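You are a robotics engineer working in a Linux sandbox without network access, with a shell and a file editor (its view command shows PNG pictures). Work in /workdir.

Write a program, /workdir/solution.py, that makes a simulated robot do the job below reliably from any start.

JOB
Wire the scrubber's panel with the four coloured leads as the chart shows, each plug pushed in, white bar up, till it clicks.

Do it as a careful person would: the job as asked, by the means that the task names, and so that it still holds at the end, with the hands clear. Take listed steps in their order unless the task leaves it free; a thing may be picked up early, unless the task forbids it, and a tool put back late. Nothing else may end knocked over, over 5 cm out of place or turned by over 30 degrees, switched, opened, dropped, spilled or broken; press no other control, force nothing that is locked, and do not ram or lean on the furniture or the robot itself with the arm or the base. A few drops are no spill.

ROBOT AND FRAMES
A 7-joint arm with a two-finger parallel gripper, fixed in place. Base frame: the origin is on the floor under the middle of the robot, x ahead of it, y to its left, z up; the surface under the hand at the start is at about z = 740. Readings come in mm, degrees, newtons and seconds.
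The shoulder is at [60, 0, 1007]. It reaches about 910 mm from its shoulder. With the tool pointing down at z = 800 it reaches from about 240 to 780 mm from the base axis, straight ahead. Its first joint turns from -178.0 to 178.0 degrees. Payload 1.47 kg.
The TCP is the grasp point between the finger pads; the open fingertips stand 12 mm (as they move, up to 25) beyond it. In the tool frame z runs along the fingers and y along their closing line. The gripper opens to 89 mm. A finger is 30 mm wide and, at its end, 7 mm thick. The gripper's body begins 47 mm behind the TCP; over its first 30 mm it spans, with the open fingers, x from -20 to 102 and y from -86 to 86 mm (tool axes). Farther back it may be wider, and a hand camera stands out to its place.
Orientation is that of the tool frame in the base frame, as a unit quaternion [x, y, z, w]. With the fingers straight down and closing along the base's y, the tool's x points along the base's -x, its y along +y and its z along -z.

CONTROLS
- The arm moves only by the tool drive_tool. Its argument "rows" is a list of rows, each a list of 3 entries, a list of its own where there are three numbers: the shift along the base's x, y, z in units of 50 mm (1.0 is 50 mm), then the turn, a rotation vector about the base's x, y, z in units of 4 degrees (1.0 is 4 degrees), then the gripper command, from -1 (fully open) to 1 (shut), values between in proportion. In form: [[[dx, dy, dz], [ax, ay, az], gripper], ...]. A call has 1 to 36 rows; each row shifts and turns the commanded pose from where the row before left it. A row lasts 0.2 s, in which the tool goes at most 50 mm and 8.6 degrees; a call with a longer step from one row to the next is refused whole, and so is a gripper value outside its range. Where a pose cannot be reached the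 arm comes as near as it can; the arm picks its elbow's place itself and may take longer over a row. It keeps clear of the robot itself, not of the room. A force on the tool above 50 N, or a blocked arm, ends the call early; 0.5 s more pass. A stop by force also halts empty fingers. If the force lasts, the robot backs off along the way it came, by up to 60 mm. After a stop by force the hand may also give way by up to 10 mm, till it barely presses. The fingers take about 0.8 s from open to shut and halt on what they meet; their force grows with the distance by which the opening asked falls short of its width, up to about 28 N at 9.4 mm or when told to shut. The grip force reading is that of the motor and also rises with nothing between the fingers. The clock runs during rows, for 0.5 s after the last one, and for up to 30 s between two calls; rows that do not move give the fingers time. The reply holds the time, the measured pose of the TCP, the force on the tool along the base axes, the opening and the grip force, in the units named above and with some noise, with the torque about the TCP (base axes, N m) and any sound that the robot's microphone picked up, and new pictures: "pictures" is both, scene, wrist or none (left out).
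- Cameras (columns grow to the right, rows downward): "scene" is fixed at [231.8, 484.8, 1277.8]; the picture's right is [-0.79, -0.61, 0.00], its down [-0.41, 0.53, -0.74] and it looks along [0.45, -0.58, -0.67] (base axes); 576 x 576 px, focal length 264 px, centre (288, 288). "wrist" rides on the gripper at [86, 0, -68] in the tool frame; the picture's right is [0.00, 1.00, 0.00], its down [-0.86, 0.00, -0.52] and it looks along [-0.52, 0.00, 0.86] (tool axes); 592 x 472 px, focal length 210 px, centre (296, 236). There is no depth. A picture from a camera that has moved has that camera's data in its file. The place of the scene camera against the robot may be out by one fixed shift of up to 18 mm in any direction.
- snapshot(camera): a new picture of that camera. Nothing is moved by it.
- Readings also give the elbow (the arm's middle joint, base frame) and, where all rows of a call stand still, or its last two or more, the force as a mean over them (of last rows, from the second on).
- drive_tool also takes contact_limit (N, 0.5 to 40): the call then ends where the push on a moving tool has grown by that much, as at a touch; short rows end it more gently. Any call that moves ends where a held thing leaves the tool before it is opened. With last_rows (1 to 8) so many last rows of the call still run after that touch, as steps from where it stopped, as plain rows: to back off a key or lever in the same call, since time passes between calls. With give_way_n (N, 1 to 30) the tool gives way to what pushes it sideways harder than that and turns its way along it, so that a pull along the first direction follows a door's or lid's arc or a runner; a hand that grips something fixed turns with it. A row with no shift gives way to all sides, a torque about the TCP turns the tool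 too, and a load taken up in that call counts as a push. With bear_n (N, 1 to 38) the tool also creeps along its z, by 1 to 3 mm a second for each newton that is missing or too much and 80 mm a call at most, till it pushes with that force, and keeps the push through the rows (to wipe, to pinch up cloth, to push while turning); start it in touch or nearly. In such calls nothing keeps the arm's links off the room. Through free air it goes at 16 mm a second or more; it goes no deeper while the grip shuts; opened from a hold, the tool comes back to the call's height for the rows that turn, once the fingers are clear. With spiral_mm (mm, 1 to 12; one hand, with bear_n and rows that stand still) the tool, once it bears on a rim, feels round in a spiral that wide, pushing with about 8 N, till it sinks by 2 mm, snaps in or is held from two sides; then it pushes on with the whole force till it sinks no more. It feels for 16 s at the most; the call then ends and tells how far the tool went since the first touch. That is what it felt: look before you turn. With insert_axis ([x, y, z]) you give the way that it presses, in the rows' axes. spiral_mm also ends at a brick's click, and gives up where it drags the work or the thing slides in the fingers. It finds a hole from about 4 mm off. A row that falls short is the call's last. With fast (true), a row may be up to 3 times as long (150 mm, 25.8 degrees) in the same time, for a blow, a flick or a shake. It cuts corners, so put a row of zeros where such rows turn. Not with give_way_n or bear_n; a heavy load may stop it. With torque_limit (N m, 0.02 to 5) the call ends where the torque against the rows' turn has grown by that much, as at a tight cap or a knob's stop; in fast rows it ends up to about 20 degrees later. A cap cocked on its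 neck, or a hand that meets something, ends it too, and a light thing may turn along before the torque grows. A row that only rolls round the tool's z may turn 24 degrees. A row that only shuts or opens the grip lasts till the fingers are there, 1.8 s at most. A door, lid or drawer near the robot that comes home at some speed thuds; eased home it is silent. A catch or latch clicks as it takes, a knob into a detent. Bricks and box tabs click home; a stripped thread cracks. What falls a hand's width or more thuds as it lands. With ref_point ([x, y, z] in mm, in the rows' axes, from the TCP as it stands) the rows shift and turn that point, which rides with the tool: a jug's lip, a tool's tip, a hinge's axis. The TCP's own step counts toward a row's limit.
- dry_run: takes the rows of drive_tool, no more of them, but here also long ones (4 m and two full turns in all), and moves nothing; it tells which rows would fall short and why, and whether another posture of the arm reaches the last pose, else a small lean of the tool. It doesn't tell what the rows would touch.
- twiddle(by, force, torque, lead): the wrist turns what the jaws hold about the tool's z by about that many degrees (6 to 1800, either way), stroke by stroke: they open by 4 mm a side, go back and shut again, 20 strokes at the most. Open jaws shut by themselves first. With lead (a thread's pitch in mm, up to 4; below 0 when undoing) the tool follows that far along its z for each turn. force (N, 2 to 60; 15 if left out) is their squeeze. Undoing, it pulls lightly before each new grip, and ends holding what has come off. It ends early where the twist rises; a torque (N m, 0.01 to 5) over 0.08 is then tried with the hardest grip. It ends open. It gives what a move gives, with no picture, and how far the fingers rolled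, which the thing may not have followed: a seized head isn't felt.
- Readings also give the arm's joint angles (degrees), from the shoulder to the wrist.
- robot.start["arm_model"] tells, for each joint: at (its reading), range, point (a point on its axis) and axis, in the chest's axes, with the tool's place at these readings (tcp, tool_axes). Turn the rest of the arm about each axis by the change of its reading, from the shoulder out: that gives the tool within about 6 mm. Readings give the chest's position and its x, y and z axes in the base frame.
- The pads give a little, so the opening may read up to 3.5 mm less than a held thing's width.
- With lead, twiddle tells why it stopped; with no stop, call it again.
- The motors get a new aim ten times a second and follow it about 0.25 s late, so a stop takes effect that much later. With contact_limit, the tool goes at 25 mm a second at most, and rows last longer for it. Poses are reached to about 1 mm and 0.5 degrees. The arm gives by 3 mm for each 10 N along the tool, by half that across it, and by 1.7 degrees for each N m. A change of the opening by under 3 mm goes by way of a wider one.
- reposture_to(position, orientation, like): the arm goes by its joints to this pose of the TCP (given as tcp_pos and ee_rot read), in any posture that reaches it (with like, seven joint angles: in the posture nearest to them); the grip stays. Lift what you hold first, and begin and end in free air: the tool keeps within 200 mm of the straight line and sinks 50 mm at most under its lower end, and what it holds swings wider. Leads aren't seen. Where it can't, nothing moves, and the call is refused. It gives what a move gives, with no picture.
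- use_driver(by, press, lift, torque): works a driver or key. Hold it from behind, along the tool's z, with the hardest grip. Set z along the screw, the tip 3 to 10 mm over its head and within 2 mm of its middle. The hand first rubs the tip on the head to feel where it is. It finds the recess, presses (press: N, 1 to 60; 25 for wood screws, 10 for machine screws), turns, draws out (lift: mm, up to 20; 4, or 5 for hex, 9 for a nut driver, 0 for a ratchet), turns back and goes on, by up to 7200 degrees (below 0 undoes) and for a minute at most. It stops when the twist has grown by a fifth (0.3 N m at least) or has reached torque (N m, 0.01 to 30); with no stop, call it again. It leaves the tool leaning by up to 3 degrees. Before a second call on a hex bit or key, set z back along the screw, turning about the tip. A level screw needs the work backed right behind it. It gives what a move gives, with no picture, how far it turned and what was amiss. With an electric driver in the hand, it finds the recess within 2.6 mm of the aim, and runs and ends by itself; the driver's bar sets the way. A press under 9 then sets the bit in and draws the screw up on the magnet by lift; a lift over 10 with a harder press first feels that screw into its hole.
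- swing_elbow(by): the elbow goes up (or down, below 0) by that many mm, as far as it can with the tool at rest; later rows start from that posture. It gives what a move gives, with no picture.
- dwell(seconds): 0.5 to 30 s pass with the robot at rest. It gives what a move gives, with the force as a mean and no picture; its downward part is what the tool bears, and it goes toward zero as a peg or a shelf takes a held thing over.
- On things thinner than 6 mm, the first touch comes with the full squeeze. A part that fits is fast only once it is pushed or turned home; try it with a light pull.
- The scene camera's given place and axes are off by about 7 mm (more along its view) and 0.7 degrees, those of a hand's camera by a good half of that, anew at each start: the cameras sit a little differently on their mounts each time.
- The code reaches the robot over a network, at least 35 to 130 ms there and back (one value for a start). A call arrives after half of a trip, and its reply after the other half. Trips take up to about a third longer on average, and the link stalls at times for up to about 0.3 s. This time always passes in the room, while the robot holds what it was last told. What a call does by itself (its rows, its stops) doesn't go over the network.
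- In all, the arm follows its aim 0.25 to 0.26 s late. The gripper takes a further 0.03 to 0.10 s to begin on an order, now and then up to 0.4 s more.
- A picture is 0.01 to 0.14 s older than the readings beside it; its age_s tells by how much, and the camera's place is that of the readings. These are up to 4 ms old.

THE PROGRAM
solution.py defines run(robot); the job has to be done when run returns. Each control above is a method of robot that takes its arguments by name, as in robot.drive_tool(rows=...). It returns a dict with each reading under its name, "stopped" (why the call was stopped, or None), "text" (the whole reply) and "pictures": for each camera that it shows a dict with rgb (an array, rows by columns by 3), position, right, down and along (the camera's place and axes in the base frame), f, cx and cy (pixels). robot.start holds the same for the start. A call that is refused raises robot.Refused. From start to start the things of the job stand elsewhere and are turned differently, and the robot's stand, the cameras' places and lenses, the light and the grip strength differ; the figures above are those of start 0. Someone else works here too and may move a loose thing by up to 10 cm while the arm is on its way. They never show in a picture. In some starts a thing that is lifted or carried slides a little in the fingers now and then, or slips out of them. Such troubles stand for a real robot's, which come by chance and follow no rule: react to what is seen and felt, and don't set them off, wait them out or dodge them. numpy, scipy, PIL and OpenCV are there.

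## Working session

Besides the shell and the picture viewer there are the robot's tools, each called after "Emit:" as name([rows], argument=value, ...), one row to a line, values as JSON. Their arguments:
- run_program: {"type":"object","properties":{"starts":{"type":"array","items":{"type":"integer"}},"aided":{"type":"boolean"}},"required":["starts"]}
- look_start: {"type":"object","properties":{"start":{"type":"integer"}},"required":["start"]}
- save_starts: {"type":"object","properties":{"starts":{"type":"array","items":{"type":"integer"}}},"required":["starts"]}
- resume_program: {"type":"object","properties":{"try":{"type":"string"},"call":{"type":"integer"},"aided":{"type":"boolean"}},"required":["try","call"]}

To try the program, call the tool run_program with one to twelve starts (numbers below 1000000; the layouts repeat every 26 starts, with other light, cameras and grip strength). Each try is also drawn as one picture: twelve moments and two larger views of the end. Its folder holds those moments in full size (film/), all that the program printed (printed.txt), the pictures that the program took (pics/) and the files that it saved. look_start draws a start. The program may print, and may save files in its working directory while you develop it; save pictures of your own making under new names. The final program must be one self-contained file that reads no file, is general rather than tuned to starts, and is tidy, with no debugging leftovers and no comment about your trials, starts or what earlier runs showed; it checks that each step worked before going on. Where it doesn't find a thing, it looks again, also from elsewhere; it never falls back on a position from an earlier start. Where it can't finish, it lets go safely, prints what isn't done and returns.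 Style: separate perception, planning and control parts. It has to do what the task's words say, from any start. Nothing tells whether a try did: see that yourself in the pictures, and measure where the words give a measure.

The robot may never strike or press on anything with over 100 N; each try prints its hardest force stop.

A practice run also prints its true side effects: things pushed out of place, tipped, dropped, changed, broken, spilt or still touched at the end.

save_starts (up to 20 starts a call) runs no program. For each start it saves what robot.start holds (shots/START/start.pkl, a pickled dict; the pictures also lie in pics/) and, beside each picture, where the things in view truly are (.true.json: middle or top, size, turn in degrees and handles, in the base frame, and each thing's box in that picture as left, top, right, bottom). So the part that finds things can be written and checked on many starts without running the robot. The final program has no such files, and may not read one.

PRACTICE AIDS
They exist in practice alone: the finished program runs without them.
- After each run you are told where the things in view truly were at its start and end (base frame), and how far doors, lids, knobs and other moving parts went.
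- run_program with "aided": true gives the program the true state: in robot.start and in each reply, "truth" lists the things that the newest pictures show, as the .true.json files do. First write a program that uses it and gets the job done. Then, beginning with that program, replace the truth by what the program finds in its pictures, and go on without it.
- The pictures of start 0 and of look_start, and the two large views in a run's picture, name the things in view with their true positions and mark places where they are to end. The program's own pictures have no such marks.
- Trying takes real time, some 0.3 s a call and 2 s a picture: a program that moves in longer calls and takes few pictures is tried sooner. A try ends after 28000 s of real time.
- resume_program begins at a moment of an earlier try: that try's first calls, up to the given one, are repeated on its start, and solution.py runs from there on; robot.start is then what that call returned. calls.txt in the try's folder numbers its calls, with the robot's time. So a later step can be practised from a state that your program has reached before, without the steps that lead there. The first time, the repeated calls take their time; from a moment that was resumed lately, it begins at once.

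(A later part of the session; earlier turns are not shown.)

Emit:
run_program(starts=[74,65,92,77,76,81,64,63,53,73,56,54])

```text
start 74: the program ran to its end; ended at 591 s after 306 calls; force stops 0; side effects: none; picture: runs/025_start74/film.png
truly, at the start (base frame, mm): red lead middle [328.0, 281.0, 743.0]; red plug middle [324.0, 407.0, 748.0], turned -108.0 degrees; red plug middle [420.0, 368.0, 748.0], turned -110.0 degrees; blue lead middle [167.0, 442.0, 743.0]; blue plug middle [217.0, 558.0, 748.0], turned -137.0 degrees; blue plug middle [287.0, 482.0, 748.0], turned -133.0 degrees; yellow lead middle [547.0, 108.0, 743.0]; yellow plug middle [578.0, 231.0, 748.0], turned -134.0 degrees; yellow plug middle [660.0, 166.0, 748.0], turned -130.0 degrees; green lead middle [409.0, 182.0, 743.0]; green plug middle [450.0, 297.0, 748.0], turned -131.0 degrees; green plug middle [519.0, 241.0, 748.0], turned -135.0 degrees
truly, at the end (base frame, mm): red lead middle [291.0, 440.0, 763.0]; red plug middle [263.0, 602.0, 780.0], turned -49.0 degrees; red plug middle [451.0, 415.0, 780.0], turned -42.0 degrees; blue lead middle [337.0, 382.0, 760.0]; blue plug middle [334.0, 532.0, 780.0], turned -42.0 degrees; blue plug middle [486.0, 380.0, 780.0], turned 88.0 degrees; yellow lead middle [441.0, 289.0, 765.0]; yellow plug middle [415.0, 450.0, 780.0], turned -5.0 degrees; yellow plug middle [602.0, 263.0, 780.0], turned 78.0 degrees; green lead middle [523.0, 195.0, 758.0]; green plug middle [521.0, 344.0, 779.0], turned 47.0 degrees; green plug middle [673.0, 192.0, 780.0], turned 90.0 degrees
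All eight plugs are home.

start 65: the program ran to its end; ended at 807 s after 402 calls; force stops 0; side effects: none; picture: runs/025_start65/film.png
truly, at the start (base frame, mm): red lead middle [410.0, 180.0, 745.0]; red plug middle [433.0, 302.0, 748.0], turned -93.0 degrees; red plug middle [521.0, 246.0, 748.0], turned 66.0 degrees; blue lead middle [200.0, 336.0, 743.0]; blue plug middle [175.0, 460.0, 748.0], turned -101.0 degrees; blue plug middle [277.0, 437.0, 748.0], turned -98.0 degrees; yellow lead middle [691.0, 29.0, 743.0]; yellow plug middle [677.0, 155.0, 748.0], turned -113.0 degrees; yellow plug middle [776.0, 122.0, 748.0], turned -126.0 degrees; green lead middle [422.0, 175.0, 743.0]; green plug middle [494.0, 299.0, 748.0], turned 81.0 degrees; green plug middle [545.0, 167.0, 748.0], turned -161.0 degrees
truly, at the end (base frame, mm): red lead middle [348.0, 398.0, 769.0]; red plug middle [299.0, 567.0, 780.0], turned -45.0 degrees; red plug middle [486.0, 380.0, 780.0], turned -77.0 degrees; blue lead middle [390.0, 344.0, 772.0]; blue plug middle [369.0, 496.0, 780.0], turned -46.0 degrees; blue plug middle [521.0, 344.0, 780.0], turned -126.0 degrees; yellow lead middle [467.0, 276.0, 772.0]; yellow plug middle [450.0, 415.0, 780.0], turned 118.0 degrees; yellow plug middle [638.0, 228.0, 780.0], turned -59.0 degrees; green lead middle [558.0, 160.0, 759.0]; green plug middle [557.0, 309.0, 780.0], turned -36.0 degrees; green plug middle [708.0, 157.0, 780.0], turned 125.0 degrees
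All eight plugs are home.

start 92: the program ran to its end; ended at 983 s after 497 calls; force stops 0; side effects: none; picture: runs/025_start92/film.png
truly, at the start (base frame, mm): red lead middle [429.0, -158.0, 743.0]; red plug middle [538.0, -93.0, 748.0], turned -170.0 degrees; red plug middle [550.0, -196.0, 748.0], turned -169.0 degrees; blue lead middle [468.0, 188.0, 743.0]; blue plug middle [594.0, 191.0, 748.0], turned 157.0 degrees; blue plug middle [554.0, 95.0, 748.0], turned 162.0 degrees; yellow lead middle [315.0, -410.0, 743.0]; yellow plug middle [440.0, -391.0, 748.0], turned 138.0 degrees; yellow plug middle [412.0, -491.0, 748.0], turned 175.0 degrees; green lead middle [385.0, -321.0, 743.0]; green plug middle [488.0, -275.0, 748.0], turned 4.0 degrees; green plug middle [508.0, -377.0, 748.0], turned -32.0 degrees
truly, at the end (base frame, mm): red lead middle [468.0, -44.0, 762.0]; red plug middle [562.0, 90.0, 780.0], turned 47.0 degrees; red plug middle [562.0, -175.0, 780.0], turned 64.0 degrees; blue lead middle [465.0, -141.0, 762.0]; blue plug middle [561.0, -11.0, 780.0], turned 112.0 degrees; blue plug middle [560.0, -225.0, 780.0], turned 140.0 degrees; yellow lead middle [485.0, -286.0, 771.0]; yellow plug middle [560.0, -126.0, 780.0], turned 102.0 degrees; green lead middle [460.0, -382.0, 760.0]; green plug middle [562.0, -275.0, 780.0], turned 110.0 degrees
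Setback with a green plug: the fingers did not close squarely on the plug's cable alone
Setback with a green plug: the arm was stopped: stopped in row 3: the held thing left the tool; the commanded pose is now the measured one
Setback with a green plug: the plug is no longer where it was
Setback with a green plug: the plug is no longer where it was
Setback with a green plug: the arm was stopped: stopped in row 6: the force on the tool changed by as much as was asked; the commanded pose now lies on the row's line, as far along as the tool got
Setback with a green plug: the plug is no longer where it was
Setback with a green plug: the fingers did not close squarely on the plug's body alone
All eight plugs are home.

start 77: the program ran to its end; ended at 677 s after 346 calls; force stops 0; side effects: none; picture: runs/025_start77/film.png
truly, at the start (base frame, mm): red lead middle [452.0, 287.0, 743.0]; red plug middle [522.0, 390.0, 748.0], turned -124.0 degrees; red plug middle [578.0, 302.0, 748.0], turned -136.0 degrees; blue lead middle [334.0, 407.0, 743.0]; blue plug middle [388.0, 521.0, 748.0], turned -140.0 degrees; blue plug middle [456.0, 442.0, 748.0], turned -135.0 degrees; yellow lead middle [472.0, 56.0, 742.0]; yellow plug middle [562.0, 139.0, 749.0], turned -162.0 degrees; yellow plug middle [599.0, 49.0, 748.0], turned -169.0 degrees; green lead middle [481.0, 179.0, 745.0]; green plug middle [498.0, 310.0, 749.0], turned -120.0 degrees; green plug middle [594.0, 236.0, 748.0], turned -115.0 degrees
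truly, at the end (base frame, mm): red lead middle [373.0, 434.0, 766.0]; red plug middle [334.0, 602.0, 780.0], turned -47.0 degrees; red plug middle [521.0, 415.0, 780.0], turned -28.0 degrees; blue lead middle [398.0, 399.0, 763.0]; blue plug middle [405.0, 532.0, 780.0], turned -43.0 degrees; blue plug middle [556.0, 380.0, 780.0], turned 124.0 degrees; yellow lead middle [508.0, 294.0, 764.0]; yellow plug middle [486.0, 450.0, 780.0], turned 119.0 degrees; yellow plug middle [673.0, 263.0, 780.0], turned -43.0 degrees; green lead middle [594.0, 196.0, 759.0]; green plug middle [592.0, 344.0, 780.0], turned 125.0 degrees; green plug middle [744.0, 192.0, 780.0], turned 135.0 degrees
All eight plugs are home.

start 76: the program ran to its end; ended at 655 s after 336 calls; force stops 0; side effects: none; picture: runs/025_start76/film.png
truly, at the start (base frame, mm): red lead middle [412.0, -18.0, 743.0]; red plug middle [537.0, -2.0, 748.0], turned 154.0 degrees; red plug middle [506.0, -102.0, 748.0], turned 166.0 degrees; blue lead middle [329.0, 42.0, 745.0]; blue plug middle [404.0, 143.0, 748.0], turned -131.0 degrees; blue plug middle [455.0, 52.0, 748.0], turned -149.0 degrees; yellow lead middle [334.0, -325.0, 745.0]; yellow plug middle [428.0, -241.0, 748.0], turned -59.0 degrees; yellow plug middle [459.0, -340.0, 748.0], turned -162.0 degrees; green lead middle [406.0, -330.0, 743.0]; green plug middle [515.0, -265.0, 748.0], turned -172.0 degrees; green plug middle [525.0, -369.0, 748.0], turned 152.0 degrees
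truly, at the end (base frame, mm): red lead middle [469.0, 7.0, 759.0]; red plug middle [562.0, 140.0, 780.0], turned 70.0 degrees; red plug middle [562.0, -125.0, 780.0], turned -77.0 degrees; blue lead middle [458.0, -69.0, 762.0]; blue plug middle [562.0, 40.0, 780.0], turned 107.0 degrees; blue plug middle [562.0, -175.0, 780.0], turned -39.0 degrees; yellow lead middle [467.0, -207.0, 763.0]; yellow plug middle [562.0, -75.0, 780.0], turned -86.0 degrees; yellow plug middle [562.0, -340.0, 780.0], turned 112.0 degrees; green lead middle [458.0, -332.0, 759.0]; green plug middle [562.0, -225.0, 780.0], turned -77.0 degrees; green plug middle [562.0, -440.0, 780.0], turned 88.0 degrees
Setback with a blue plug: the plug is not home
All eight plugs are home.

start 81: the program ran to its end; ended at 541 s after 280 calls; force stops 0; side effects: none; picture: runs/025_start81/film.png
truly, at the start (base frame, mm): red lead middle [322.0, 334.0, 743.0]; red plug middle [415.0, 421.0, 748.0], turned -158.0 degrees; red plug middle [448.0, 322.0, 748.0], turned -157.0 degrees; blue lead middle [232.0, 449.0, 743.0]; blue plug middle [290.0, 561.0, 748.0], turned -142.0 degrees; blue plug middle [355.0, 479.0, 748.0], turned -137.0 degrees; yellow lead middle [522.0, 184.0, 745.0]; yellow plug middle [612.0, 270.0, 748.0], turned -116.0 degrees; yellow plug middle [650.0, 173.0, 748.0], turned 74.0 degrees; green lead middle [420.0, 205.0, 743.0]; green plug middle [519.0, 283.0, 748.0], turned -165.0 degrees; green plug middle [544.0, 182.0, 748.0], turned -170.0 degrees
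truly, at the end (base frame, mm): red lead middle [397.0, 407.0, 759.0]; red plug middle [369.0, 567.0, 780.0], turned 25.0 degrees; red plug middle [556.0, 380.0, 780.0], turned 82.0 degrees; blue lead middle [443.0, 346.0, 760.0]; blue plug middle [440.0, 496.0, 781.0], turned -136.0 degrees; blue plug middle [592.0, 344.0, 780.0], turned 50.0 degrees; yellow lead middle [548.0, 254.0, 763.0]; yellow plug middle [521.0, 415.0, 780.0], turned -135.0 degrees; yellow plug middle [709.0, 228.0, 780.0], turned 132.0 degrees; green lead middle [629.0, 160.0, 761.0]; green plug middle [627.0, 308.0, 782.0], turned -132.0 degrees; green plug middle [779.0, 157.0, 780.0], turned 135.0 degrees
All eight plugs are home.

start 64: the program ran to its end; ended at 642 s after 346 calls; force stops 0; side effects: none; picture: runs/025_start64/film.png
truly, at the start (base frame, mm): red lead middle [390.0, 304.0, 743.0]; red plug middle [454.0, 414.0, 748.0], turned -135.0 degrees; red plug middle [502.0, 344.0, 748.0], turned -134.0 degrees; blue lead middle [187.0, 324.0, 741.0]; blue plug middle [246.0, 435.0, 748.0], turned -154.0 degrees; blue plug middle [310.0, 353.0, 748.0], turned -138.0 degrees; yellow lead middle [621.0, -32.0, 743.0]; yellow plug middle [620.0, 95.0, 748.0], turned -123.0 degrees; yellow plug middle [715.0, 52.0, 748.0], turned -112.0 degrees; green lead middle [487.0, 239.0, 743.0]; green plug middle [582.0, 321.0, 748.0], turned -157.0 degrees; green plug middle [612.0, 221.0, 748.0], turned -169.0 degrees
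truly, at the end (base frame, mm): red lead middle [406.0, 400.0, 763.0]; red plug middle [369.0, 567.0, 780.0], turned -29.0 degrees; red plug middle [557.0, 380.0, 780.0], turned 23.0 degrees; blue lead middle [433.0, 364.0, 763.0]; blue plug middle [440.0, 496.0, 780.0], turned -161.0 degrees; blue plug middle [592.0, 344.0, 779.0], turned -2.0 degrees; yellow lead middle [549.0, 252.0, 763.0]; yellow plug middle [521.0, 415.0, 780.0], turned 124.0 degrees; yellow plug middle [709.0, 228.0, 780.0], turned -46.0 degrees; green lead middle [629.0, 160.0, 759.0]; green plug middle [627.0, 309.0, 780.0], turned 60.0 degrees; green plug middle [779.0, 157.0, 780.0], turned 143.0 degrees
Setback with a blue plug: the plug is not home
All eight plugs are home.

start 63: the program ran to its end; ended at 976 s after 528 calls; force stops 0; side effects: none; picture: runs/025_start63/film.png
truly, at the start (base frame, mm): red lead middle [427.0, -80.0, 743.0]; red plug middle [505.0, 19.0, 748.0], turned -151.0 degrees; red plug middle [554.0, -73.0, 748.0], turned -144.0 degrees; blue lead middle [314.0, 154.0, 743.0]; blue plug middle [436.0, 186.0, 748.0], turned 157.0 degrees; blue plug middle [418.0, 83.0, 748.0], turned -180.0 degrees; yellow lead middle [417.0, -388.0, 743.0]; yellow plug middle [537.0, -347.0, 748.0], turned 169.0 degrees; yellow plug middle [527.0, -450.0, 748.0], turned 173.0 degrees; green lead middle [327.0, -104.0, 744.0]; green plug middle [437.0, -42.0, 748.0], turned -176.0 degrees; green plug middle [445.0, -153.0, 748.0], turned -175.0 degrees
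truly, at the end (base frame, mm): red lead middle [467.0, 56.0, 763.0]; red plug middle [562.0, 190.0, 779.0], turned -13.0 degrees; red plug middle [562.0, -75.0, 780.0], turned -53.0 degrees; blue lead middle [458.0, -18.0, 760.0]; blue plug middle [562.0, 90.0, 780.0], turned 64.0 degrees; blue plug middle [562.0, -125.0, 780.0], turned 86.0 degrees; yellow lead middle [467.0, -157.0, 762.0]; yellow plug middle [562.0, -25.0, 780.0], turned 86.0 degrees; green lead middle [458.0, -282.0, 759.0]; green plug middle [562.0, -175.0, 780.0], turned -80.0 degrees
Setback with a green plug: the arm was stopped: stopped in row 6: the held thing left the tool; the commanded pose is now the measured one
Setback with a red plug: the arm was stopped: stopped in row 4: the held thing left the tool; the commanded pose is now the measured one
Setback with a yellow plug: the arm was stopped: stopped in row 4: the held thing left the tool; the commanded pose is now the measured one
Setback with a yellow plug: the fingers did not close squarely on the plug's cable alone
Setback with a yellow plug: the fingers did not close squarely on the plug's cable alone
Setback with a yellow plug: the fingers did not close squarely on the plug's cable alone
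Setback with a yellow plug: the fingers did not close squarely on the plug's cable alone
All eight plugs are home.

start 53: the program ran to its end; ended at 630 s after 351 calls; force stops 0; side effects: none; picture: runs/025_start53/film.png
truly, at the start (base frame, mm): red lead middle [401.0, -151.0, 743.0]; red plug middle [478.0, -52.0, 748.0], turned -149.0 degrees; red plug middle [527.0, -143.0, 748.0], turned -148.0 degrees; blue lead middle [330.0, 94.0, 743.0]; blue plug middle [456.0, 99.0, 748.0], turned 158.0 degrees; blue plug middle [417.0, 3.0, 748.0], turned 164.0 degrees; yellow lead middle [413.0, -511.0, 743.0]; yellow plug middle [531.0, -465.0, 748.0], turned 172.0 degrees; yellow plug middle [525.0, -569.0, 748.0], turned 175.0 degrees; green lead middle [395.0, -369.0, 743.0]; green plug middle [487.0, -283.0, 748.0], turned -159.0 degrees; green plug middle [521.0, -381.0, 748.0], turned -163.0 degrees
truly, at the end (base frame, mm): red lead middle [469.0, -41.0, 759.0]; red plug middle [562.0, 90.0, 780.0], turned -87.0 degrees; red plug middle [562.0, -175.0, 780.0], turned 75.0 degrees; blue lead middle [458.0, -117.0, 760.0]; blue plug middle [562.0, -10.0, 780.0], turned -83.0 degrees; blue plug middle [562.0, -225.0, 780.0], turned 88.0 degrees; yellow lead middle [466.0, -258.0, 765.0]; yellow plug middle [562.0, -125.0, 780.0], turned 154.0 degrees; yellow plug middle [562.0, -390.0, 780.0], turned -178.0 degrees; green lead middle [458.0, -380.0, 759.0]; green plug middle [562.0, -275.0, 780.0], turned -50.0 degrees; green plug middle [561.0, -489.0, 780.0], turned -30.0 degrees
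All eight plugs are home.

start 73: the program ran to its end; ended at 702 s after 357 calls; force stops 0; side effects: none; picture: runs/025_start73/film.png
truly, at the start (base frame, mm): red lead middle [390.0, 220.0, 743.0]; red plug middle [466.0, 321.0, 748.0], turned -148.0 degrees; red plug middle [516.0, 230.0, 748.0], turned -147.0 degrees; blue lead middle [314.0, 354.0, 743.0]; blue plug middle [351.0, 475.0, 748.0], turned -131.0 degrees; blue plug middle [429.0, 407.0, 748.0], turned -126.0 degrees; yellow lead middle [844.0, -92.0, 743.0]; yellow plug middle [808.0, 29.0, 748.0], turned -103.0 degrees; yellow plug middle [911.0, 15.0, 748.0], turned -99.0 degrees; green lead middle [544.0, 110.0, 743.0]; green plug middle [590.0, 228.0, 748.0], turned -134.0 degrees; green plug middle [663.0, 153.0, 748.0], turned -138.0 degrees
truly, at the end (base frame, mm): red lead middle [435.0, 299.0, 758.0]; red plug middle [405.0, 461.0, 780.0], turned -7.0 degrees; red plug middle [592.0, 274.0, 780.0], turned 30.0 degrees; blue lead middle [477.0, 242.0, 758.0]; blue plug middle [475.0, 390.0, 780.0], turned -34.0 degrees; blue plug middle [627.0, 238.0, 779.0], turned 57.0 degrees; yellow lead middle [594.0, 141.0, 764.0]; yellow plug middle [557.0, 309.0, 780.0], turned -85.0 degrees; green lead middle [653.0, 83.0, 762.0]; green plug middle [663.0, 203.0, 780.0], turned -30.0 degrees
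Setback with a yellow plug: the plug has slid too far in the fingers
All eight plugs are home.

start 56: the program ran to its end; ended at 821 s after 449 calls; force stops 0; side effects: none; picture: runs/025_start56/film.png
truly, at the start (base frame, mm): red lead middle [451.0, 168.0, 745.0]; red plug middle [425.0, 290.0, 748.0], turned -48.0 degrees; red plug middle [527.0, 269.0, 748.0], turned -114.0 degrees; blue lead middle [359.0, 333.0, 743.0]; blue plug middle [424.0, 432.0, 748.0], turned 40.0 degrees; blue plug middle [490.0, 353.0, 748.0], turned 13.0 degrees; yellow lead middle [523.0, -54.0, 742.0]; yellow plug middle [578.0, 60.0, 748.0], turned -166.0 degrees; yellow plug middle [645.0, -20.0, 748.0], turned -140.0 degrees; green lead middle [503.0, 103.0, 745.0]; green plug middle [573.0, 207.0, 749.0], turned -150.0 degrees; green plug middle [630.0, 118.0, 748.0], turned -168.0 degrees
truly, at the end (base frame, mm): red lead middle [435.0, 301.0, 763.0]; red plug middle [405.0, 461.0, 780.0], turned -37.0 degrees; red plug middle [592.0, 274.0, 780.0], turned -44.0 degrees; blue lead middle [472.0, 249.0, 759.0]; blue plug middle [475.0, 390.0, 780.0], turned -123.0 degrees; blue plug middle [627.0, 238.0, 780.0], turned 129.0 degrees; yellow lead middle [585.0, 143.0, 760.0]; yellow plug middle [556.0, 307.0, 780.0], turned 125.0 degrees; yellow plug middle [744.0, 122.0, 780.0], turned 118.0 degrees; green lead middle [665.0, 53.0, 759.0]; green plug middle [663.0, 203.0, 780.0], turned 147.0 degrees; green plug middle [814.0, 51.0, 780.0], turned 65.0 degrees
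Setback with a green plug: the arm was stopped: stopped in row 5: the force on the tool changed by as much as was asked; the commanded pose now lies on the row's line, as far along as the tool got
Setback with a red plug: the fingers did not close squarely on the plug's cable alone
All eight plugs are home.

start 54: the program ran to its end; ended at 773 s after 392 calls; force stops 0; side effects: none; picture: runs/025_start54/film.png
truly, at the start (base frame, mm): red lead middle [314.0, 356.0, 743.0]; red plug middle [314.0, 482.0, 748.0], turned -112.0 degrees; red plug middle [409.0, 439.0, 748.0], turned -114.0 degrees; blue lead middle [171.0, 505.0, 743.0]; blue plug middle [182.0, 631.0, 748.0], turned -119.0 degrees; blue plug middle [273.0, 580.0, 748.0], turned -115.0 degrees; yellow lead middle [550.0, 145.0, 743.0]; yellow plug middle [648.0, 225.0, 748.0], turned -170.0 degrees; yellow plug middle [675.0, 124.0, 748.0], turned -166.0 degrees; green lead middle [392.0, 348.0, 745.0]; green plug middle [495.0, 422.0, 748.0], turned -128.0 degrees; green plug middle [515.0, 320.0, 748.0], turned -30.0 degrees
truly, at the end (base frame, mm): red lead middle [327.0, 476.0, 761.0]; red plug middle [299.0, 637.0, 780.0], turned -15.0 degrees; red plug middle [486.0, 450.0, 780.0], turned -171.0 degrees; blue lead middle [392.0, 410.0, 760.0]; blue plug middle [369.0, 567.0, 780.0], turned -50.0 degrees; blue plug middle [521.0, 414.0, 779.0], turned 51.0 degrees; yellow lead middle [479.0, 324.0, 759.0]; yellow plug middle [450.0, 486.0, 780.0], turned 157.0 degrees; yellow plug middle [638.0, 298.0, 780.0], turned 110.0 degrees; green lead middle [560.0, 229.0, 759.0]; green plug middle [557.0, 380.0, 780.0], turned -33.0 degrees; green plug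 middle [708.0, 228.0, 780.0], turned 57.0 degrees
Setback with a green plug: the fingers did not close squarely on the plug's cable alone
All eight plugs are home.
```

```bash
cd /workdir && python3 ps.py 25 && grep -v -E "option|remedy|  socket |      t .*heard None" runs/025_start92/log.txt | cut -c1-165
```

```text
100 4
pushed [-0.9  0.1  0.3] [0.7 0.4 0.7] [-0.5   -0.1    0.3    0.7    1.325]
touched [-9.6 -0.1 -0.8] [1.5 0.6 0.6]
0 [-3.13 -0.12 -0.01  0.38  0.02 -0.01] 0.65
1 [-0.28 -0.   -0.    0.06 -0.01 -0.02] 0.37
2 [ 0.07  0.06  0.02  0.06  0.18 -0.12] 0.58
pitch [-4.65  -2.575 -1.6   -0.1    2.675]
025_start73 1 1 lean -0.0 pitch 2.9 off [3.7, 1.0, -6.9] held [3.9, 1.1, -19.5] touched [-10.4, 0.2, -1.8] pushed [-6.5, 0.4, -1.1] 0
025_start73 1 2 lean -0.0 pitch 2.9 off [3.7, 1.0, -6.9] held [3.9, 1.1, -19.5] touched [-10.4, 0.2, -1.8] pushed [-5.5, -0.2, -0.3] 0
025_start81 5 1 lean 14.0 pitch -4.8 off [-6.1, 1.4, 1.6] held [3.4, 1.4, -25.0] touched [-11.5, -0.7, -1.0] pushed [-4.5, -0.4, -1.8] 0
025_start81 5 2 lean 14.0 pitch -4.8 off [-6.1, 1.4, 1.6] held [3.4, 1.4, -25.0] touched [-11.5, -0.7, -1.0] pushed [-3.6, -0.3, -1.4] 0
panel rough [ 575.5 -198.6  740. ] 0.24089132019450388 0.7095587999538109
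panel rough [ 575.3 -195.9  740. ] 0.1867606250182089 0.8461686148418828
panel [ 573.64 -199.52  739.3 ] -0.03 mount [-4.36  0.45  0.94] [ 0.32 -0.03 -0.23] agreement 0.98
wiring ('red', 'blue', 'yellow', 'red', 'blue', 'green', 'yellow', 'green')
   wind wrist 1 was 1 [-157, -35, 114, 101, 35, 67, 128]
SURVEY 0 views 6 to 11 t 55.0 seated [] home []
   plug red [-37.8 107.    8.4] yaw 6.9 pitch 0.0 roll 0.0 match 0.87
   plug red [-25.8   3.8   8.4] yaw 6.9 pitch 0.0 roll 0.0 match 0.82
   plug yellow [-134.9 -190.9    8.6] yaw -15.5 pitch 0.0 roll 0.0 match 0.90
   plug yellow [-163.4 -290.9    8.6] yaw -15.7 pitch 0.0 roll 0.0 match 0.86
   plug green [ -66.6 -176.5    8.4] yaw 11.4 pitch 0.0 roll 0.0 match 0.89
   plug green [-87.1 -74.7   8.2] yaw 11.5 pitch 0.0 roll 0.0 match 0.89
   plug blue [ 19.2 391.1   7.8] yaw -22.5 pitch 0.0 roll 0.0 match 0.91
   plug blue [-21.2 295.1   8. ] yaw -22.4 pitch 0.0 roll 0.0 match 0.80
STEP insert red body -> 3 side 1 gap 36.0 cost 0.0/0.0 hand [-31.   3.  26.] [7. 0. 0.] to [-39.  25.  57.] t 55.0
   close red [-25.4   3.7   8.4] yaw 6.8 pitch 0.0 roll 0.0 match 0.82
   down [-1.1 -0.4 -0.1]
   gap 22.3 28.2 held [  6.7   0.  -18.1] [-32, 28, 10, 117, -8, 36, 156]
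   in hand: off [ 1.4  0.  -0.7] pitch -2.1
   at [-17.5   0.   -0.8] held [  6.9  -0.  -17.8]
   touched [-10.1  -0.5  -1. ]
      t 99.8  heard snap stop stopped in row 4: it sank and bears again, or is held from two sides; the commanded pose i [1.2, 0.2, 0.9]
   pushed [-0.9 -0.2  0.8] snap 1 [-29, 25, 10, 115, -6, 42, 166]
SURVEY 1 views 14 to 19 t 123.5 seated [3] home [3]
   plug red [-39.  107.6   8.3] yaw -2.9 pitch 0.0 roll 0.0 match 0.86
   plug yellow [-135.  -191.     8.4] yaw -15.7 pitch 0.0 roll 0.0 match 0.88
   plug yellow [-163.3 -290.9    8.4] yaw -15.5 pitch 0.0 roll 0.0 match 0.85
   plug green [ -66.7 -176.6    8.1] yaw 11.4 pitch 0.0 roll 0.0 match 0.90
   plug green [-87.1 -74.6   8.2] yaw 11.5 pitch 0.0 roll 0.0 match 0.87
   plug blue [ 18.9 391.1   8.2] yaw -22.5 pitch 0.0 roll 0.0 match 0.90
   plug blue [-21.5 295.3   8.4] yaw -22.3 pitch 0.0 roll 0.0 match 0.80
STEP insert green body -> 7 side 1 gap 36.0 cost 0.0/0.6 hand [ -72. -178.   26.] [11.  0.  0.] to [ -39. -290.   57.] t 123.5
   close green [ -66.3 -176.8    8.1] yaw 11.5 pitch 0.0 roll 0.0 match 0.90
   down [ 1.3 -0.6 -1.1]
   gap 21.8 27.4 held [  5.8   0.  -19.8] [6, 57, -60, 97, 56, 61, 96]
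   in hand: off [ 2.2  0.6 -1.3] pitch -0.8
   at [-17.4  -0.   -0.9] held [  6.2   0.5 -19.4]
   touched [-8.8  0.1 -1. ]
      t 168.6  heard snap stop stopped in row 4: it sank and bears again, or is held from two sides; the commanded pose i [0.7, -0.3, 0.0]
   pushed [0.3 0.6 0.4] snap 1 [-21, 72, -57, 51, 54, 79, 118]
SURVEY 2 views 22 to 27 t 188.7 seated [3, 7] home [3, 7]
   plug red [-39.  107.6   8.2] yaw -3.0 pitch 0.0 roll 0.0 match 0.87
   plug yellow [-134.9 -190.9    8.5] yaw -15.5 pitch 0.0 roll 0.0 match 0.87
   plug yellow [-163.2 -290.9    8.3] yaw -15.5 pitch 0.0 roll 0.0 match 0.84
   plug green [-80.6 -79.3   8.2] yaw 46.2 pitch 0.0 roll 0.0 match 0.89
   plug blue [ 18.9 390.9   8.3] yaw -22.5 pitch 0.0 roll 0.0 match 0.91
   plug blue [-21.5 295.2   8.4] yaw -22.2 pitch 0.0 roll 0.0 match 0.80
STEP insert blue body -> 4 side -1 gap 36.0 cost 0.8/1.9 hand [-30. 299.  28.] [-22.  -8.  -0.] to [-43. -25.  59.] t 188.7
   wind wrist -1 was 1 [90, 55, -87, 103, 57, 80, 165]
   close blue [-21.4 295.2   8.4] yaw -22.5 pitch 0.0 roll 0.0 match 0.75
   down [-0.5 -0.2 -0.1]
   gap 22.3 28.3 held [  6.2   0.  -21.1] [26, 21, -13, 130, 0, 23, -143]
   in hand: off [0.9 0.8 0.6] pitch 2.0
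   at [-17.2  -0.5  -0.9] held [  6.9   0.8 -20.4]
   touched [-9.6  0.1 -0.5]
      t 246.0  heard snap stop stopped in row 4: it sank and bears again, or is held from two sides; the commanded pose i [-1.1, 0.6, 1.0]
   pushed [-0.6  0.5  1. ] snap 1 [-84, 46, 64, 116, -54, 46, -170]
SURVEY 3 views 30 to 35 t 268.2 seated [3, 4, 7] home [3, 4, 7]
   plug red [-39.1 107.5   8.4] yaw -3.1 pitch 0.0 roll 0.0 match 0.87
   plug yellow [-134.9 -190.8    8.8] yaw -15.4 pitch 0.0 roll 0.0 match 0.86
   plug yellow [-163.2 -290.8    8.4] yaw -15.5 pitch 0.0 roll 0.0 match 0.83
   plug green [-80.7 -79.3   8.4] yaw 46.3 pitch 0.0 roll 0.0 match 0.89
   plug blue [-81.2 216.4   8.4] yaw 47.5 pitch 0.0 roll 0.0 match 0.88
STEP insert blue body -> 1 side 1 gap 36.0 cost 0.0/0.5 hand [-85. 212.  26.] [47.  0.  0.] to [-39. 190.  57.] t 268.2
   wind wrist 1 was -1 [-32, 33, 68, 105, -34, 65, -131]
   close blue [-81.1 216.1   8.4] yaw 47.5 pitch 0.0 roll 0.0 match 0.89
   down [-0.7  0.6  0.8]
   gap 22.1 28.1 held [  5.5   0.  -19. ] [-7, 14, 8, 138, -4, 28, 137]
   in hand: off [ 1.7  0.6 -1.6] pitch -1.1
   at [-17.2  -0.7  -0.8] held [  5.5   0.5 -19.1]
   touched [-8.9  0.  -0.7]
      t 307.8  heard snap stop stopped in row 4: it sank and bears again, or is held from two sides; the commanded pose i [-1.3, 0.0, 0.2]
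   pushed [ 0.  -0.1  0.3] snap 1 [18, 20, -20, 122, 11, 39, 171]
SURVEY 4 views 38 to 42 t 325.8 seated [1, 3, 4, 7] home [1, 3, 4, 7]
   plug red [-38.8 107.7   8.1] yaw -3.2 pitch 0.0 roll 0.0 match 0.86
   plug yellow [-134.9 -191.     8.5] yaw -15.5 pitch 0.0 roll 0.0 match 0.86
   plug yellow [-163.2 -290.9    8.4] yaw -15.5 pitch 0.0 roll 0.0 match 0.85
   plug green [-80.6 -79.4   8.1] yaw 46.3 pitch 0.0 roll 0.0 match 0.88
STEP insert red body -> 0 side 1 gap 36.0 cost 0.0/0.0 hand [-44. 108.  26.] [-3.  0.  0.] to [-39. 290.  57.] t 325.8
   close red [-38.4 107.6   8.1] yaw -3.2 pitch 0.0 roll 0.0 match 0.86
   down [1.1 0.2 1.3]
   gap 21.9 28.3 held [  5.2   0.  -18.7] [42, 35, -54, 124, 43, 42, 142]
   in hand: off [ 2.2  0.4 -0.9] pitch -0.2
   at [-17.1   0.6  -0.8] held [  5.7   0.3 -18.1]
   touched [-10.1   0.6  -0.6]
      t 364.6  heard snap stop stopped in row 4: it sank and bears again, or is held from two sides; the commanded pose i [-0.3, -0.5, 0.7]
   pushed [-0.5 -0.1  0.5] snap 1 [65, 36, -58, 119, 42, 48, 162]
SURVEY 5 views 45 to 48 t 379.3 seated [0, 1, 3, 4, 7] home [0, 1, 3, 4, 7]
   plug yellow [-135.  -191.     8.4] yaw -15.5 pitch 0.0 roll 0.0 match 0.87
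   plug yellow [-163.4 -291.     8.4] yaw -15.4 pitch 0.0 roll 0.0 match 0.85
   plug green [-80.8 -79.4   8.4] yaw 46.4 pitch 0.0 roll 0.0 match 0.90
STEP insert yellow body -> 2 side 1 gap 36.0 cost 0.0/0.0 hand [-140. -189.   26.] [-16.   0.   0.] to [-39.  75.  57.] t 379.3
   close yellow [-134.7 -191.     8.4] yaw -15.4 pitch 0.0 roll 0.0 match 0.88
   down [ 0.7 -0.  -0.8]
   gap 21.9 27.5 held [  4.7   0.  -17.6] [0, 44, -51, 109, 46, 49, 120]
   in hand: off [ 3.2  0.6 -2. ] pitch -1.1
   at [-17.4   0.3  -0.9] held [  5.1   0.5 -17.1]
   touched [-10.5   0.   -0.2]
      t 417.2  heard snap stop stopped in row 4: it sank and bears again, or is held from two sides; the commanded pose i [-1.9, 0.4, 1.2]
   pushed [-1.1  0.1  1. ] snap 1 [35, 34, -53, 117, 39, 47, 139]
SURVEY 6 views 51 to 53 t 429.1 seated [0, 1, 2, 3, 4, 7] home [0, 1, 2, 3, 4, 7]
   plug yellow [-128.2 -259.5    8. ] yaw -81.3 pitch 0.0 roll 0.0 match 0.86
   plug green [-144.3   62.8    9.5] yaw 95.9 pitch 0.0 roll 0.0 match 0.88
STEP lay yellow body -> None side -1 gap 36.0 cost 0.9/12.4 hand [-129. -254.   26.] [-81.   0.   0.] to [-105. -159.   28.] t 429.1
   wind wrist -1 was 1 [-25, 50, -50, 69, 37, 77, 108]
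   close yellow [-127.3 -259.5    8. ] yaw -80.9 pitch 0.0 roll 0.0 match 0.82
   down [-1.8 -1.5 -0.8]
   gap 22.2 27.9 held [  5.    0.  -19.8] [-43, 39, -8, 97, 7, 45, -153]
SURVEY 7 views 55 to 57 t 482.3 seated [0, 1, 2, 3, 4, 7] home [0, 1, 2, 3, 4, 7]
   plug yellow [ -55.2 -190.5    8.4] yaw -36.7 pitch 0.0 roll 0.0 match 0.85
   plug green [-144.9   62.9    9.5] yaw 92.3 pitch 0.0 roll 0.0 match 0.89
STEP insert yellow body -> 6 side 1 gap 36.0 cost 0.0/2.4 hand [ -60. -187.   26.] [-37.   0.   0.] to [ -39. -190.   57.] t 482.3
   wind wrist 1 was -1 [-114, 40, 109, 135, -41, 66, -162]
   close yellow [ -54.6 -190.8    8.4] yaw -36.7 pitch 0.0 roll 0.0 match 0.84
   down [ 0.2  0.8 -0.1]
   gap 22.0 27.8 held [  5.9   0.  -18.1] [-31, 39, -11, 97, 10, 45, 171]
   in hand: off [ 1.5  0.9 -0.5] pitch -1.6
   at [-17.    0.6  -0.2] held [  6.3   0.8 -17.6]
   touched [-8.2  0.3 -0.3]
      t 523.7  heard snap stop stopped in row 4: it sank and bears again, or is held from two sides; the commanded pose i [-0.3, -0.3, -1.2]
   pushed [-0.8  0.3  0.8] snap 1 [-35, 42, -5, 85, 5, 53, 139]
SURVEY 8 views 60 to 62 t 534.6 seated [0, 1, 2, 3, 4, 6, 7] home [0, 1, 2, 3, 4, 6, 7]
   plug green [-144.5   59.5    9.5] yaw 93.1 pitch 0.0 roll 0.0 match 0.88
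STEP drag green cable -> None side 1 gap 22.0 cost 4.6/18.1 hand [-150.  -28.   42.] [83.  0.  0.] to [-212.  -69.   34.] t 534.6
   down [-0.4  0.7 -1.1]
   gap 0.0 22.8 held [ 86.6   0.  -32.8] [-20, 12, -12, 138, 6, 31, 60]
Setback with a green plug: the fingers did not close squarely on the plug's cable alone
SURVEY 9 views 63 to 65 t 562.9 seated [0, 1, 2, 3, 4, 6, 7] home [0, 1, 2, 3, 4, 6, 7]
   plug green [-144.5   59.3    9.2] yaw 93.1 pitch 0.0 roll 0.0 match 0.87
STEP drag green cable -> None side 1 gap 22.0 cost 24.1/34.2 hand [-146.  -29.   34.] [83.  0.  0.] to [ -89. -117.   34.] t 562.9
   down [-0.8  0.1  0.5]
   gap 6.1 27.8 held [ 88.    0.  -24.8] [-14, 14, -17, 137, 8, 30, 59]
Setback with a green plug: the arm was stopped: stopped in row 3: the held thing left the tool; the commanded pose is now the measured one
SURVEY 10 views 66 to 68 t 600.4 seated [0, 1, 2, 3, 4, 6, 7] home [0, 1, 2, 3, 4, 6, 7]
   plug green [-123.8   31.6   10.7] yaw 90.9 pitch -8.4 roll 1.3 match 0.90
STEP lay green body -> None side -1 gap 27.0 cost 12.9/33.6 hand [-124.   41.   30.] [-89.  -8.   0.] to [-64. -75.  30.] t 600.4
   wind wrist -1 was 1 [1, -11, -15, 139, -4, 52, 169]
   close green [-123.    32.1   10.6] yaw 90.0 pitch -8.4 roll 1.1 match 0.88
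   down [ 0.3 -1.5  1.2]
   gap 22.2 28.4 held [  6.6   0.  -20.5] [-10, 12, -10, 142, -14, 24, -97]
SURVEY 11 views 70 to 72 t 654.0 seated [0, 1, 2, 3, 4, 6, 7] home [0, 1, 2, 3, 4, 6, 7]
   plug green [-96.6 -40.4  42.2] yaw 35.2 pitch 22.9 roll 89.4 match 0.81
STEP lay green body -> None side -1 gap 30.0 cost 9.5/16.4 hand [-101.  -43.   66.] [-145.   23.    0.] to [-66. -91.  39.] t 654.0
   close green [-90.9 -36.1  59.6] yaw 35.3 pitch 32.5 roll 89.3 match 0.72
Setback with a green plug: the plug is no longer where it was
SURVEY 12 views 74 to 76 t 680.9 seated [0, 1, 2, 3, 4, 6, 7] home [0, 1, 2, 3, 4, 6, 7]
   plug green [-97.6 -38.7  39.9] yaw 40.2 pitch 23.2 roll -65.0 match 0.85
STEP lay green body -> None side -1 gap 30.0 cost 1.0/12.6 hand [-97. -48.  57.] [-150.   21.  -27.] to [ -68. -146.   36.] t 680.9
   close green [-93.2 -42.2  53.2] yaw 41.5 pitch 20.7 roll -65.5 match 0.72
Setback with a green plug: the plug is no longer where it was
SURVEY 13 views 78 to 80 t 708.3 seated [0, 1, 2, 3, 4, 6, 7] home [0, 1, 2, 3, 4, 6, 7]
   plug green [-96.4 -40.4  41.7] yaw 35.8 pitch 23.6 roll 173.7 match 0.82
STEP lay green body -> None side -1 gap 36.0 cost 0.0/13.8 hand [-102.  -42.   63.] [-141.   23.    7.] to [-187.  -62.   38.] t 708.3
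   close green [-98.1 -41.7  40.8] yaw 41.7 pitch 22.9 roll 171.3 match 0.71
   down [-0.4  0.7 -0.3]
   gap 15.8 27.8 held [  3.2   0.  -21.7] [-103, 30, 64, 137, -12, 20, -75]
Setback with a green plug: the arm was stopped: stopped in row 6: the force on the tool changed by as much as was asked; the commanded pose now lies on the row's lin
SURVEY 14 views 82 to 84 t 754.1 seated [0, 1, 2, 3, 4, 6, 7] home [0, 1, 2, 3, 4, 6, 7]
   plug green [-112.2  -30.1   38.8] yaw 55.6 pitch 18.3 roll -102.7 match 0.85
STEP lay green body -> None side -1 gap 30.0 cost 2.7/16.3 hand [-118.  -30.   61.] [-120.   18.   13.] to [-106. -117.   39.] t 754.1
   close green [-112.7  -24.    58.2] yaw 56.6 pitch 22.6 roll -103.0 match 0.71
Setback with a green plug: the plug is no longer where it was
   wind wrist -1 was -1 [-134, 25, 95, 144, -12, 28, -89]
SURVEY 15 views 86 to 88 t 796.2 seated [0, 1, 2, 3, 4, 6, 7] home [0, 1, 2, 3, 4, 6, 7]
   plug green [-112.3  -30.6   38.7] yaw 58.5 pitch 20.4 roll -2.2 match 0.78
STEP insert green body -> 5 side 1 gap 31.0 cost 6.5/7.0 hand [-119.  -42.   60.] [ 59. -20.   0.] to [-39. -75.  64.] t 796.2
   wind wrist 1 was -1 [73, -46, -102, 102, -47, 74, -172]
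   close green [-110.   -26.5   40.4] yaw 59.6 pitch 20.4 roll -2.6 match 0.81
   down [0.8 1.2 1.4]
   gap 15.7 27.9 held [  4.2   0.  -24.5] [-32, 17, -7, 126, 33, 45, 57]
Setback with a green plug: the fingers did not close squarely on the plug's body alone
SURVEY 16 views 90 to 92 t 832.8 seated [0, 1, 2, 3, 4, 6, 7] home [0, 1, 2, 3, 4, 6, 7]
   plug green [-120.3  -23.9   14.1] yaw 60.6 pitch -8.9 roll -26.4 match 0.87
STEP drag green cable -> None side 1 gap 22.0 cost 6.5/16.7 hand [-174. -144.   25.] [41.  0.  0.] to [-135. -209.   26.] t 832.8
   down [1.2 0.  0.7]
   gap 4.1 28.4 held [117.9   0.  -11.6] [-44, 22, -1, 126, 1, 32, 94]
SURVEY 17 views 93 to 95 t 865.5 seated [0, 1, 2, 3, 4, 6, 7] home [0, 1, 2, 3, 4, 6, 7]
   plug green [-153.8  -67.2   11.6] yaw 93.2 pitch -7.1 roll 7.9 match 0.90
STEP drag green cable -> None side 1 gap 22.0 cost 5.0/16.1 hand [-162. -166.   25.] [58.  0.  0.] to [ -95. -199.   26.] t 865.5
   down [0.3 1.  0.6]
   gap 4.2 27.8 held [ 86.6   0.  -14.3] [-39, 25, -7, 120, 5, 35, 72]
SURVEY 18 views 96 to 98 t 898.0 seated [0, 1, 2, 3, 4, 6, 7] home [0, 1, 2, 3, 4, 6, 7]
   plug green [-122.5  -90.    11.1] yaw 99.2 pitch -9.5 roll 3.2 match 0.90
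STEP drag green cable -> None side 1 gap 22.0 cost 5.5/16.0 hand [-138. -193.   25.] [34.  0.  0.] to [ -91. -251.   26.] t 898.0
   down [ 0.7 -0.3  1.3]
   gap 4.2 28.1 held [ 71.8   0.  -14.3] [-33, 31, -14, 111, 12, 39, 91]
SURVEY 19 views 99 to 101 t 930.5 seated [0, 1, 2, 3, 4, 6, 7] home [0, 1, 2, 3, 4, 6, 7]
   plug green [ -59.5 -139.8    9.4] yaw 31.9 pitch -4.7 roll 2.8 match 0.91
STEP insert green body -> 5 side 1 gap 36.0 cost 0.2/0.2 hand [ -64. -143.   27.] [32.  0.  0.] to [-41. -75.  56.] t 930.5
   close green [ -59.1 -139.8    9.3] yaw 31.8 pitch -4.7 roll 2.8 match 0.90
   down [ 1.3  0.2 -1.1]
   gap 21.9 28.0 held [  6.5   0.  -18.5] [-24, 35, -15, 105, 13, 42, 103]
   in hand: off [ 0.2  0.6 -0. ] pitch 0.5
   at [-16.9  -0.8  -1.1] held [  6.6   0.6 -18.4]
   touched [-9.9 -1.5 -1.7]
      t 962.9  heard snap stop stopped in row 4: it sank and bears again, or is held from two sides; the commanded pose i [-0.7, -0.4, -1.1]
   pushed [0.4 0.1 0.3] snap 1 [-12, 30, -19, 109, 19, 40, 136]
SURVEY 20 views 104 to 108 t 982.6 seated [0, 1, 2, 3, 4, 5, 6, 7] home [0, 1, 2, 3, 4, 5, 6, 7]
All eight plugs are home.
```

```bash
cd /workdir && for s in 92 56 53 76 64 81; do echo "== $s"; grep -E "  socket |^SURVEY" runs/025_start$s/log.txt | tail -9 | cut -c1-70; done; for s in 76 64; do grep -B22 -A22 "not home" runs/025_start$s/log.txt | grep -v -E "option|plug (red|green|yellow|blue) " | cut -c1-150; done
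```

```text
== 92
      socket 0 [-1.   0.1  0.2] -0.1 match 0.91 2
      socket 1 [-0.1 -0.4 -1.6] 5.1 match 0.9 1
      socket 2 [-3.1 -1.4  0.3] -1.0 match 0.85 2
      socket 3 [-1.   0.4  0.3] -0.2 match 0.94 2
      socket 4 [-2.4  0.1  0.7] -1.4 match 0.93 2
      socket 5 [-1.1 -0.   0.3] -0.6 match 0.93 2
      socket 6 [-0.8  0.1  0.1] -0.2 match 0.91 1
      socket 7 [-1.   0.1  0.2] -0.4 match 0.94 2
SURVEY 20 views 104 to 108 t 982.6 seated [0, 1, 2, 3, 4, 5, 6, 7] hom
== 56
      socket 0 [-0.9  0.1  0.1] -0.2 match 0.87 2
      socket 1 [-0.   0.4 -0.6] 1.9 match 0.9 1
      socket 2 [-2.3 -1.3 -0.4] 2.2 match 0.85 2
      socket 3 [-1.1  0.2  0.1] 0.1 match 0.91 2
      socket 4 [-1.   0.2 -0. ] 0.3 match 0.91 2
      socket 5 [-1.2 -0.4 -0. ] 0.3 match 0.92 2
      socket 6 [-1.5  0.2  0.1] -0.1 match 0.87 1
      socket 7 [-1.8  0.3 -0.1] 0.8 match 0.92 2
SURVEY 16 views 90 to 94 t 820.8 seated [0, 1, 2, 3, 4, 5, 6, 7] home 
== 53
      socket 0 [-1.  -0.1 -0. ] 0.2 match 0.9 2
      socket 1 [-0.2  0.1 -0.7] 2.0 match 0.91 1
      socket 2 [-1.5 -0.1  0.4] -1.3 match 0.89 2
      socket 3 [-1.3  0.3  0.2] -0.2 match 0.91 2
      socket 4 [-1.2  0.2  0.3] -0.4 match 0.92 2
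      socket 5 [-1.2 -0.2 -0.2] 0.8 match 0.92 2
      socket 6 [-1.4 -0.1  0.5] -1.4 match 0.88 1
      socket 7 [-1.8  0.6 -0.2] 1.4 match 0.91 2
SURVEY 10 views 76 to 80 t 630.3 seated [0, 1, 2, 3, 4, 5, 6, 7] home 
== 76
      socket 0 [-0.9  0.1  0.1] 0.1 match 0.9 2
      socket 1 [-0.2  0.4 -0.4] 1.4 match 0.9 1
      socket 2 [-1.1  0.  -0.1] -0.1 match 0.89 2
      socket 3 [-0.8  0.  -0.1] 0.3 match 0.92 2
      socket 4 [-1.  -0.1 -0. ] 0.4 match 0.91 2
      socket 5 [-0.8 -0.3 -0. ] 0.1 match 0.93 2
      socket 6 [-1.   0.2  0.2] -0.7 match 0.87 1
      socket 7 [-1. -0. -0.] 0.1 match 0.92 2
SURVEY 10 views 69 to 73 t 655.4 seated [0, 1, 2, 3, 4, 5, 6, 7] home 
== 64
      socket 0 [-0.5 -0.  -0.2] 1.0 match 0.9 2
      socket 1 [-0.2  0.2 -0.4] 1.4 match 0.9 1
      socket 2 [-1.  -0.1  0.4] -0.2 match 0.91 2
      socket 3 [-1.   0.1  0.3] 0.0 match 0.92 2
      socket 4 [-1.3  0.2 -0.3] 1.5 match 0.92 2
      socket 5 [-1.1  0.   0.1] -0.1 match 0.93 2
      socket 6 [-1.3  0.2  0.2] -0.4 match 0.88 2
      socket 7 [-1.1  0.3 -0.1] 0.4 match 0.94 1
SURVEY 11 views 75 to 79 t 641.7 seated [0, 1, 2, 3, 4, 5, 6, 7] home 
== 81
      socket 0 [-1.5  0.2  0. ] 0.0 match 0.9 2
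      socket 1 [-0.9  0.6  0. ] -0.1 match 0.91 1
      socket 2 [-2.   0.1  0.5] -1.9 match 0.88 2
      socket 3 [-1.6  0.5  0.1] 0.1 match 0.9 2
      socket 4 [-1.6  0.4  0. ] 0.7 match 0.91 2
      socket 5 [-1.7  0.3  1.4] -4.3 match 0.91 2
      socket 6 [-1.   0.5  0.3] -0.8 match 0.88 1
      socket 7 [-1.3  0.3 -0. ] -0.0 match 0.92 2
SURVEY 8 views 61 to 65 t 541.1 seated [0, 1, 2, 3, 4, 5, 6, 7] home [
STEP insert blue body -> 4 side 1 gap 36.0 cost 0.0/0.0 hand [-185.  222.   26.] [41.  0.  0.] to [-39. -25.  57.] t 499.3
   wind wrist 1 was 1 [-139, -51, 94, 105, 52, 78, 122]
   close blue [-180.4  225.4    8.3] yaw 41.0 pitch 0.0 roll 0.0 match 0.87
   down [ 0.8 -1.6  2.7]
   gap 21.8 24.7 held [  5.    0.  -18.2] [10, 1, 2, 156, 0, 23, 151]
   in hand: off [ 3.4  1.1 -2.8] pitch -0.9
   at [-17.2  -0.2  -0.7] held [  5.1   1.  -18. ]
      t 542.1  heard None stop stopped in row 8: the force on the tool changed by as much as was asked; the commanded pos [1.0, -0.4, -1.6]
   touched [-7.   0.3 -0.6]
      t 552.5  heard snap stop stopped in row 4: it sank and bears again, or is held from two sides; the commanded pose i [0.2, 0.2, 0.2]
   pushed [-0.4  0.3  0.1] snap 1 [-7, 24, -13, 116, 8, 40, 155]
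      socket 0 [-1.2 -0.2 -0.1] 0.2 match 0.88 2
      socket 1 [-12.    0.   -0.2] 0.7 match 0.63 2
      socket 2 [-1.8  0.1  0.6] -1.5 match 0.87 2
SURVEY 8 views 59 to 61 t 563.6 seated [0, 1, 2, 3, 4, 5, 6, 7] home [0, 2, 3, 4, 5, 6, 7]
STEP press blue boot -> 1 side 1 gap 13.0 cost 0.4/0.4 hand [-61. 190.  65.] [ 0. -4.  0.] to [-43. 190.  65.] t 563.6
   down [ 0.5 -0.4  2.2]
   pressed short by -6.8 [-107, -41, 109, 125, 54, 49, 148]
Setback with a blue plug: the plug is not home
   wind wrist 1 was 1 [-161, -38, 116, 97, 36, 68, 125]
      socket 0 [-0.7 -0.  -0.1] 0.5 match 0.9 2
      socket 2 [-1.  -0.3  0.1] -0.1 match 0.9 2
      socket 3 [-0.9 -0.2  0.2] -0.2 match 0.92 2
      socket 4 [-0.7 -0.1  0. ] 0.2 match 0.91 2
      socket 5 [-1.  -0.3  0. ] -0.0 match 0.92 2
      socket 6 [-0.9  0.2  0.1] -0.3 match 0.88 1
      socket 7 [-0.8  0.1 -0. ] 0.1 match 0.92 2
SURVEY 9 views 62 to 66 t 601.2 seated [0, 2, 3, 4, 5, 6, 7] home [0, 2, 3, 4, 5, 6, 7]
STEP insert blue body -> 1 side 1 gap 36.0 cost 0.0/0.0 hand [-166.  224.   26.] [72.  0.  0.] to [-39. 190.  57.] t 601.2
   close blue [-164.2  229.5    8.3] yaw 72.6 pitch 0.0 roll 0.0 match 0.89
   down [ 0.  -0.7 -0.1]
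   gap 22.1 24.8 held [  6.2   0.  -18.1] [-24, 5, 35, 152, -7, 24, 125]
   in hand: off [ 3.3  1.  -3. ] pitch 0.3
   at [-17.4   0.1  -0.6] held [  6.2   0.9 -18.1]
      t 634.2  heard None stop stopped in row 8: the force on the tool changed by as much as was asked; the commanded pos [-0.4, 0.2, 0.4]
   touched [-9.7 -0.1 -0.6]
      t 638.5  heard snap stop stopped in row 4: it sank and bears again, or is held from two sides; the commanded pose i [-0.9, 0.6, -1.2]
   pushed [-0.2 -0.1  0.2] snap 1 [45, 26, -42, 120, 27, 43, 166]
      socket 0 [-0.9  0.1  0.1] 0.1 match 0.9 2
STEP insert red body -> 0 side -1 gap 36.0 cost 0.0/0.0 hand [-67. 123.  26.] [-4.  0.  0.] to [-39. 290.  57.] t 47.9
   close red [-61.9 121.9   8.1] yaw -4.4 pitch 0.0 roll 0.0 match 0.90
   down [-0.1 -0.2 -1.3]
   gap 22.0 27.2 held [  5.5   0.  -18.1] [7, 46, 47, 102, -43, 51, -147]
   in hand: off [ 0.3  0.5 -0.9] pitch -3.0
   at [-17.5   0.2  -0.5] held [  5.1   0.5 -18.5]
      t 93.9  heard None stop stopped in row 7: the force on the tool changed by as much as was asked; the commanded pos [0.4, 0.8, 0.1]
   touched [-10.1   0.5  -1.5]
      t 97.3  heard snap stop stopped in row 4: it sank and bears again, or is held from two sides; the commanded pose i [0.3, -1.3, -0.9]
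   pushed [-0.5 -0.4 -0.3] snap 1 [31, 55, 46, 80, -42, 63, -141]
      socket 0 [-1.   0.1  0.2] -0.6 match 0.86 1
      socket 1 [-11.1   0.    0.1] -0.2 match 0.74 1
SURVEY 1 views 14 to 19 t 115.8 seated [0, 1] home [0]
STEP press blue boot -> 1 side -1 gap 13.0 cost 0.4/0.4 hand [-60. 190.  65.] [ 0. -4.  0.] to [-43. 190.  65.] t 115.8
   down [ 1.6 -1.4 -0.3]
   pressed short by -9.2 [10, 51, 56, 95, -50, 58, -143]
Setback with a blue plug: the plug is not home
      socket 0 [-0.6  0.3  0.1] 0.2 match 0.9 2
SURVEY 2 views 20 to 24 t 154.7 seated [0] home [0]
STEP insert red body -> 3 side -1 gap 36.0 cost 0.0/0.0 hand [-82.  62.  26.] [-45.   0.   0.] to [-39.  25.  58.] t 154.7
   close red [-78.5  57.7   8. ] yaw -44.7 pitch 0.0 roll 0.0 match 0.87
   down [ 0.8 -0.4 -1.2]
   gap 21.8 27.8 held [  5.6   0.  -19.4] [-5, 46, 52, 106, -46, 51, -111]
   in hand: off [1.3 0.9 0.2] pitch -1.6
   at [-16.7  -0.9  -1.3] held [  6.2   0.9 -18.6]
```

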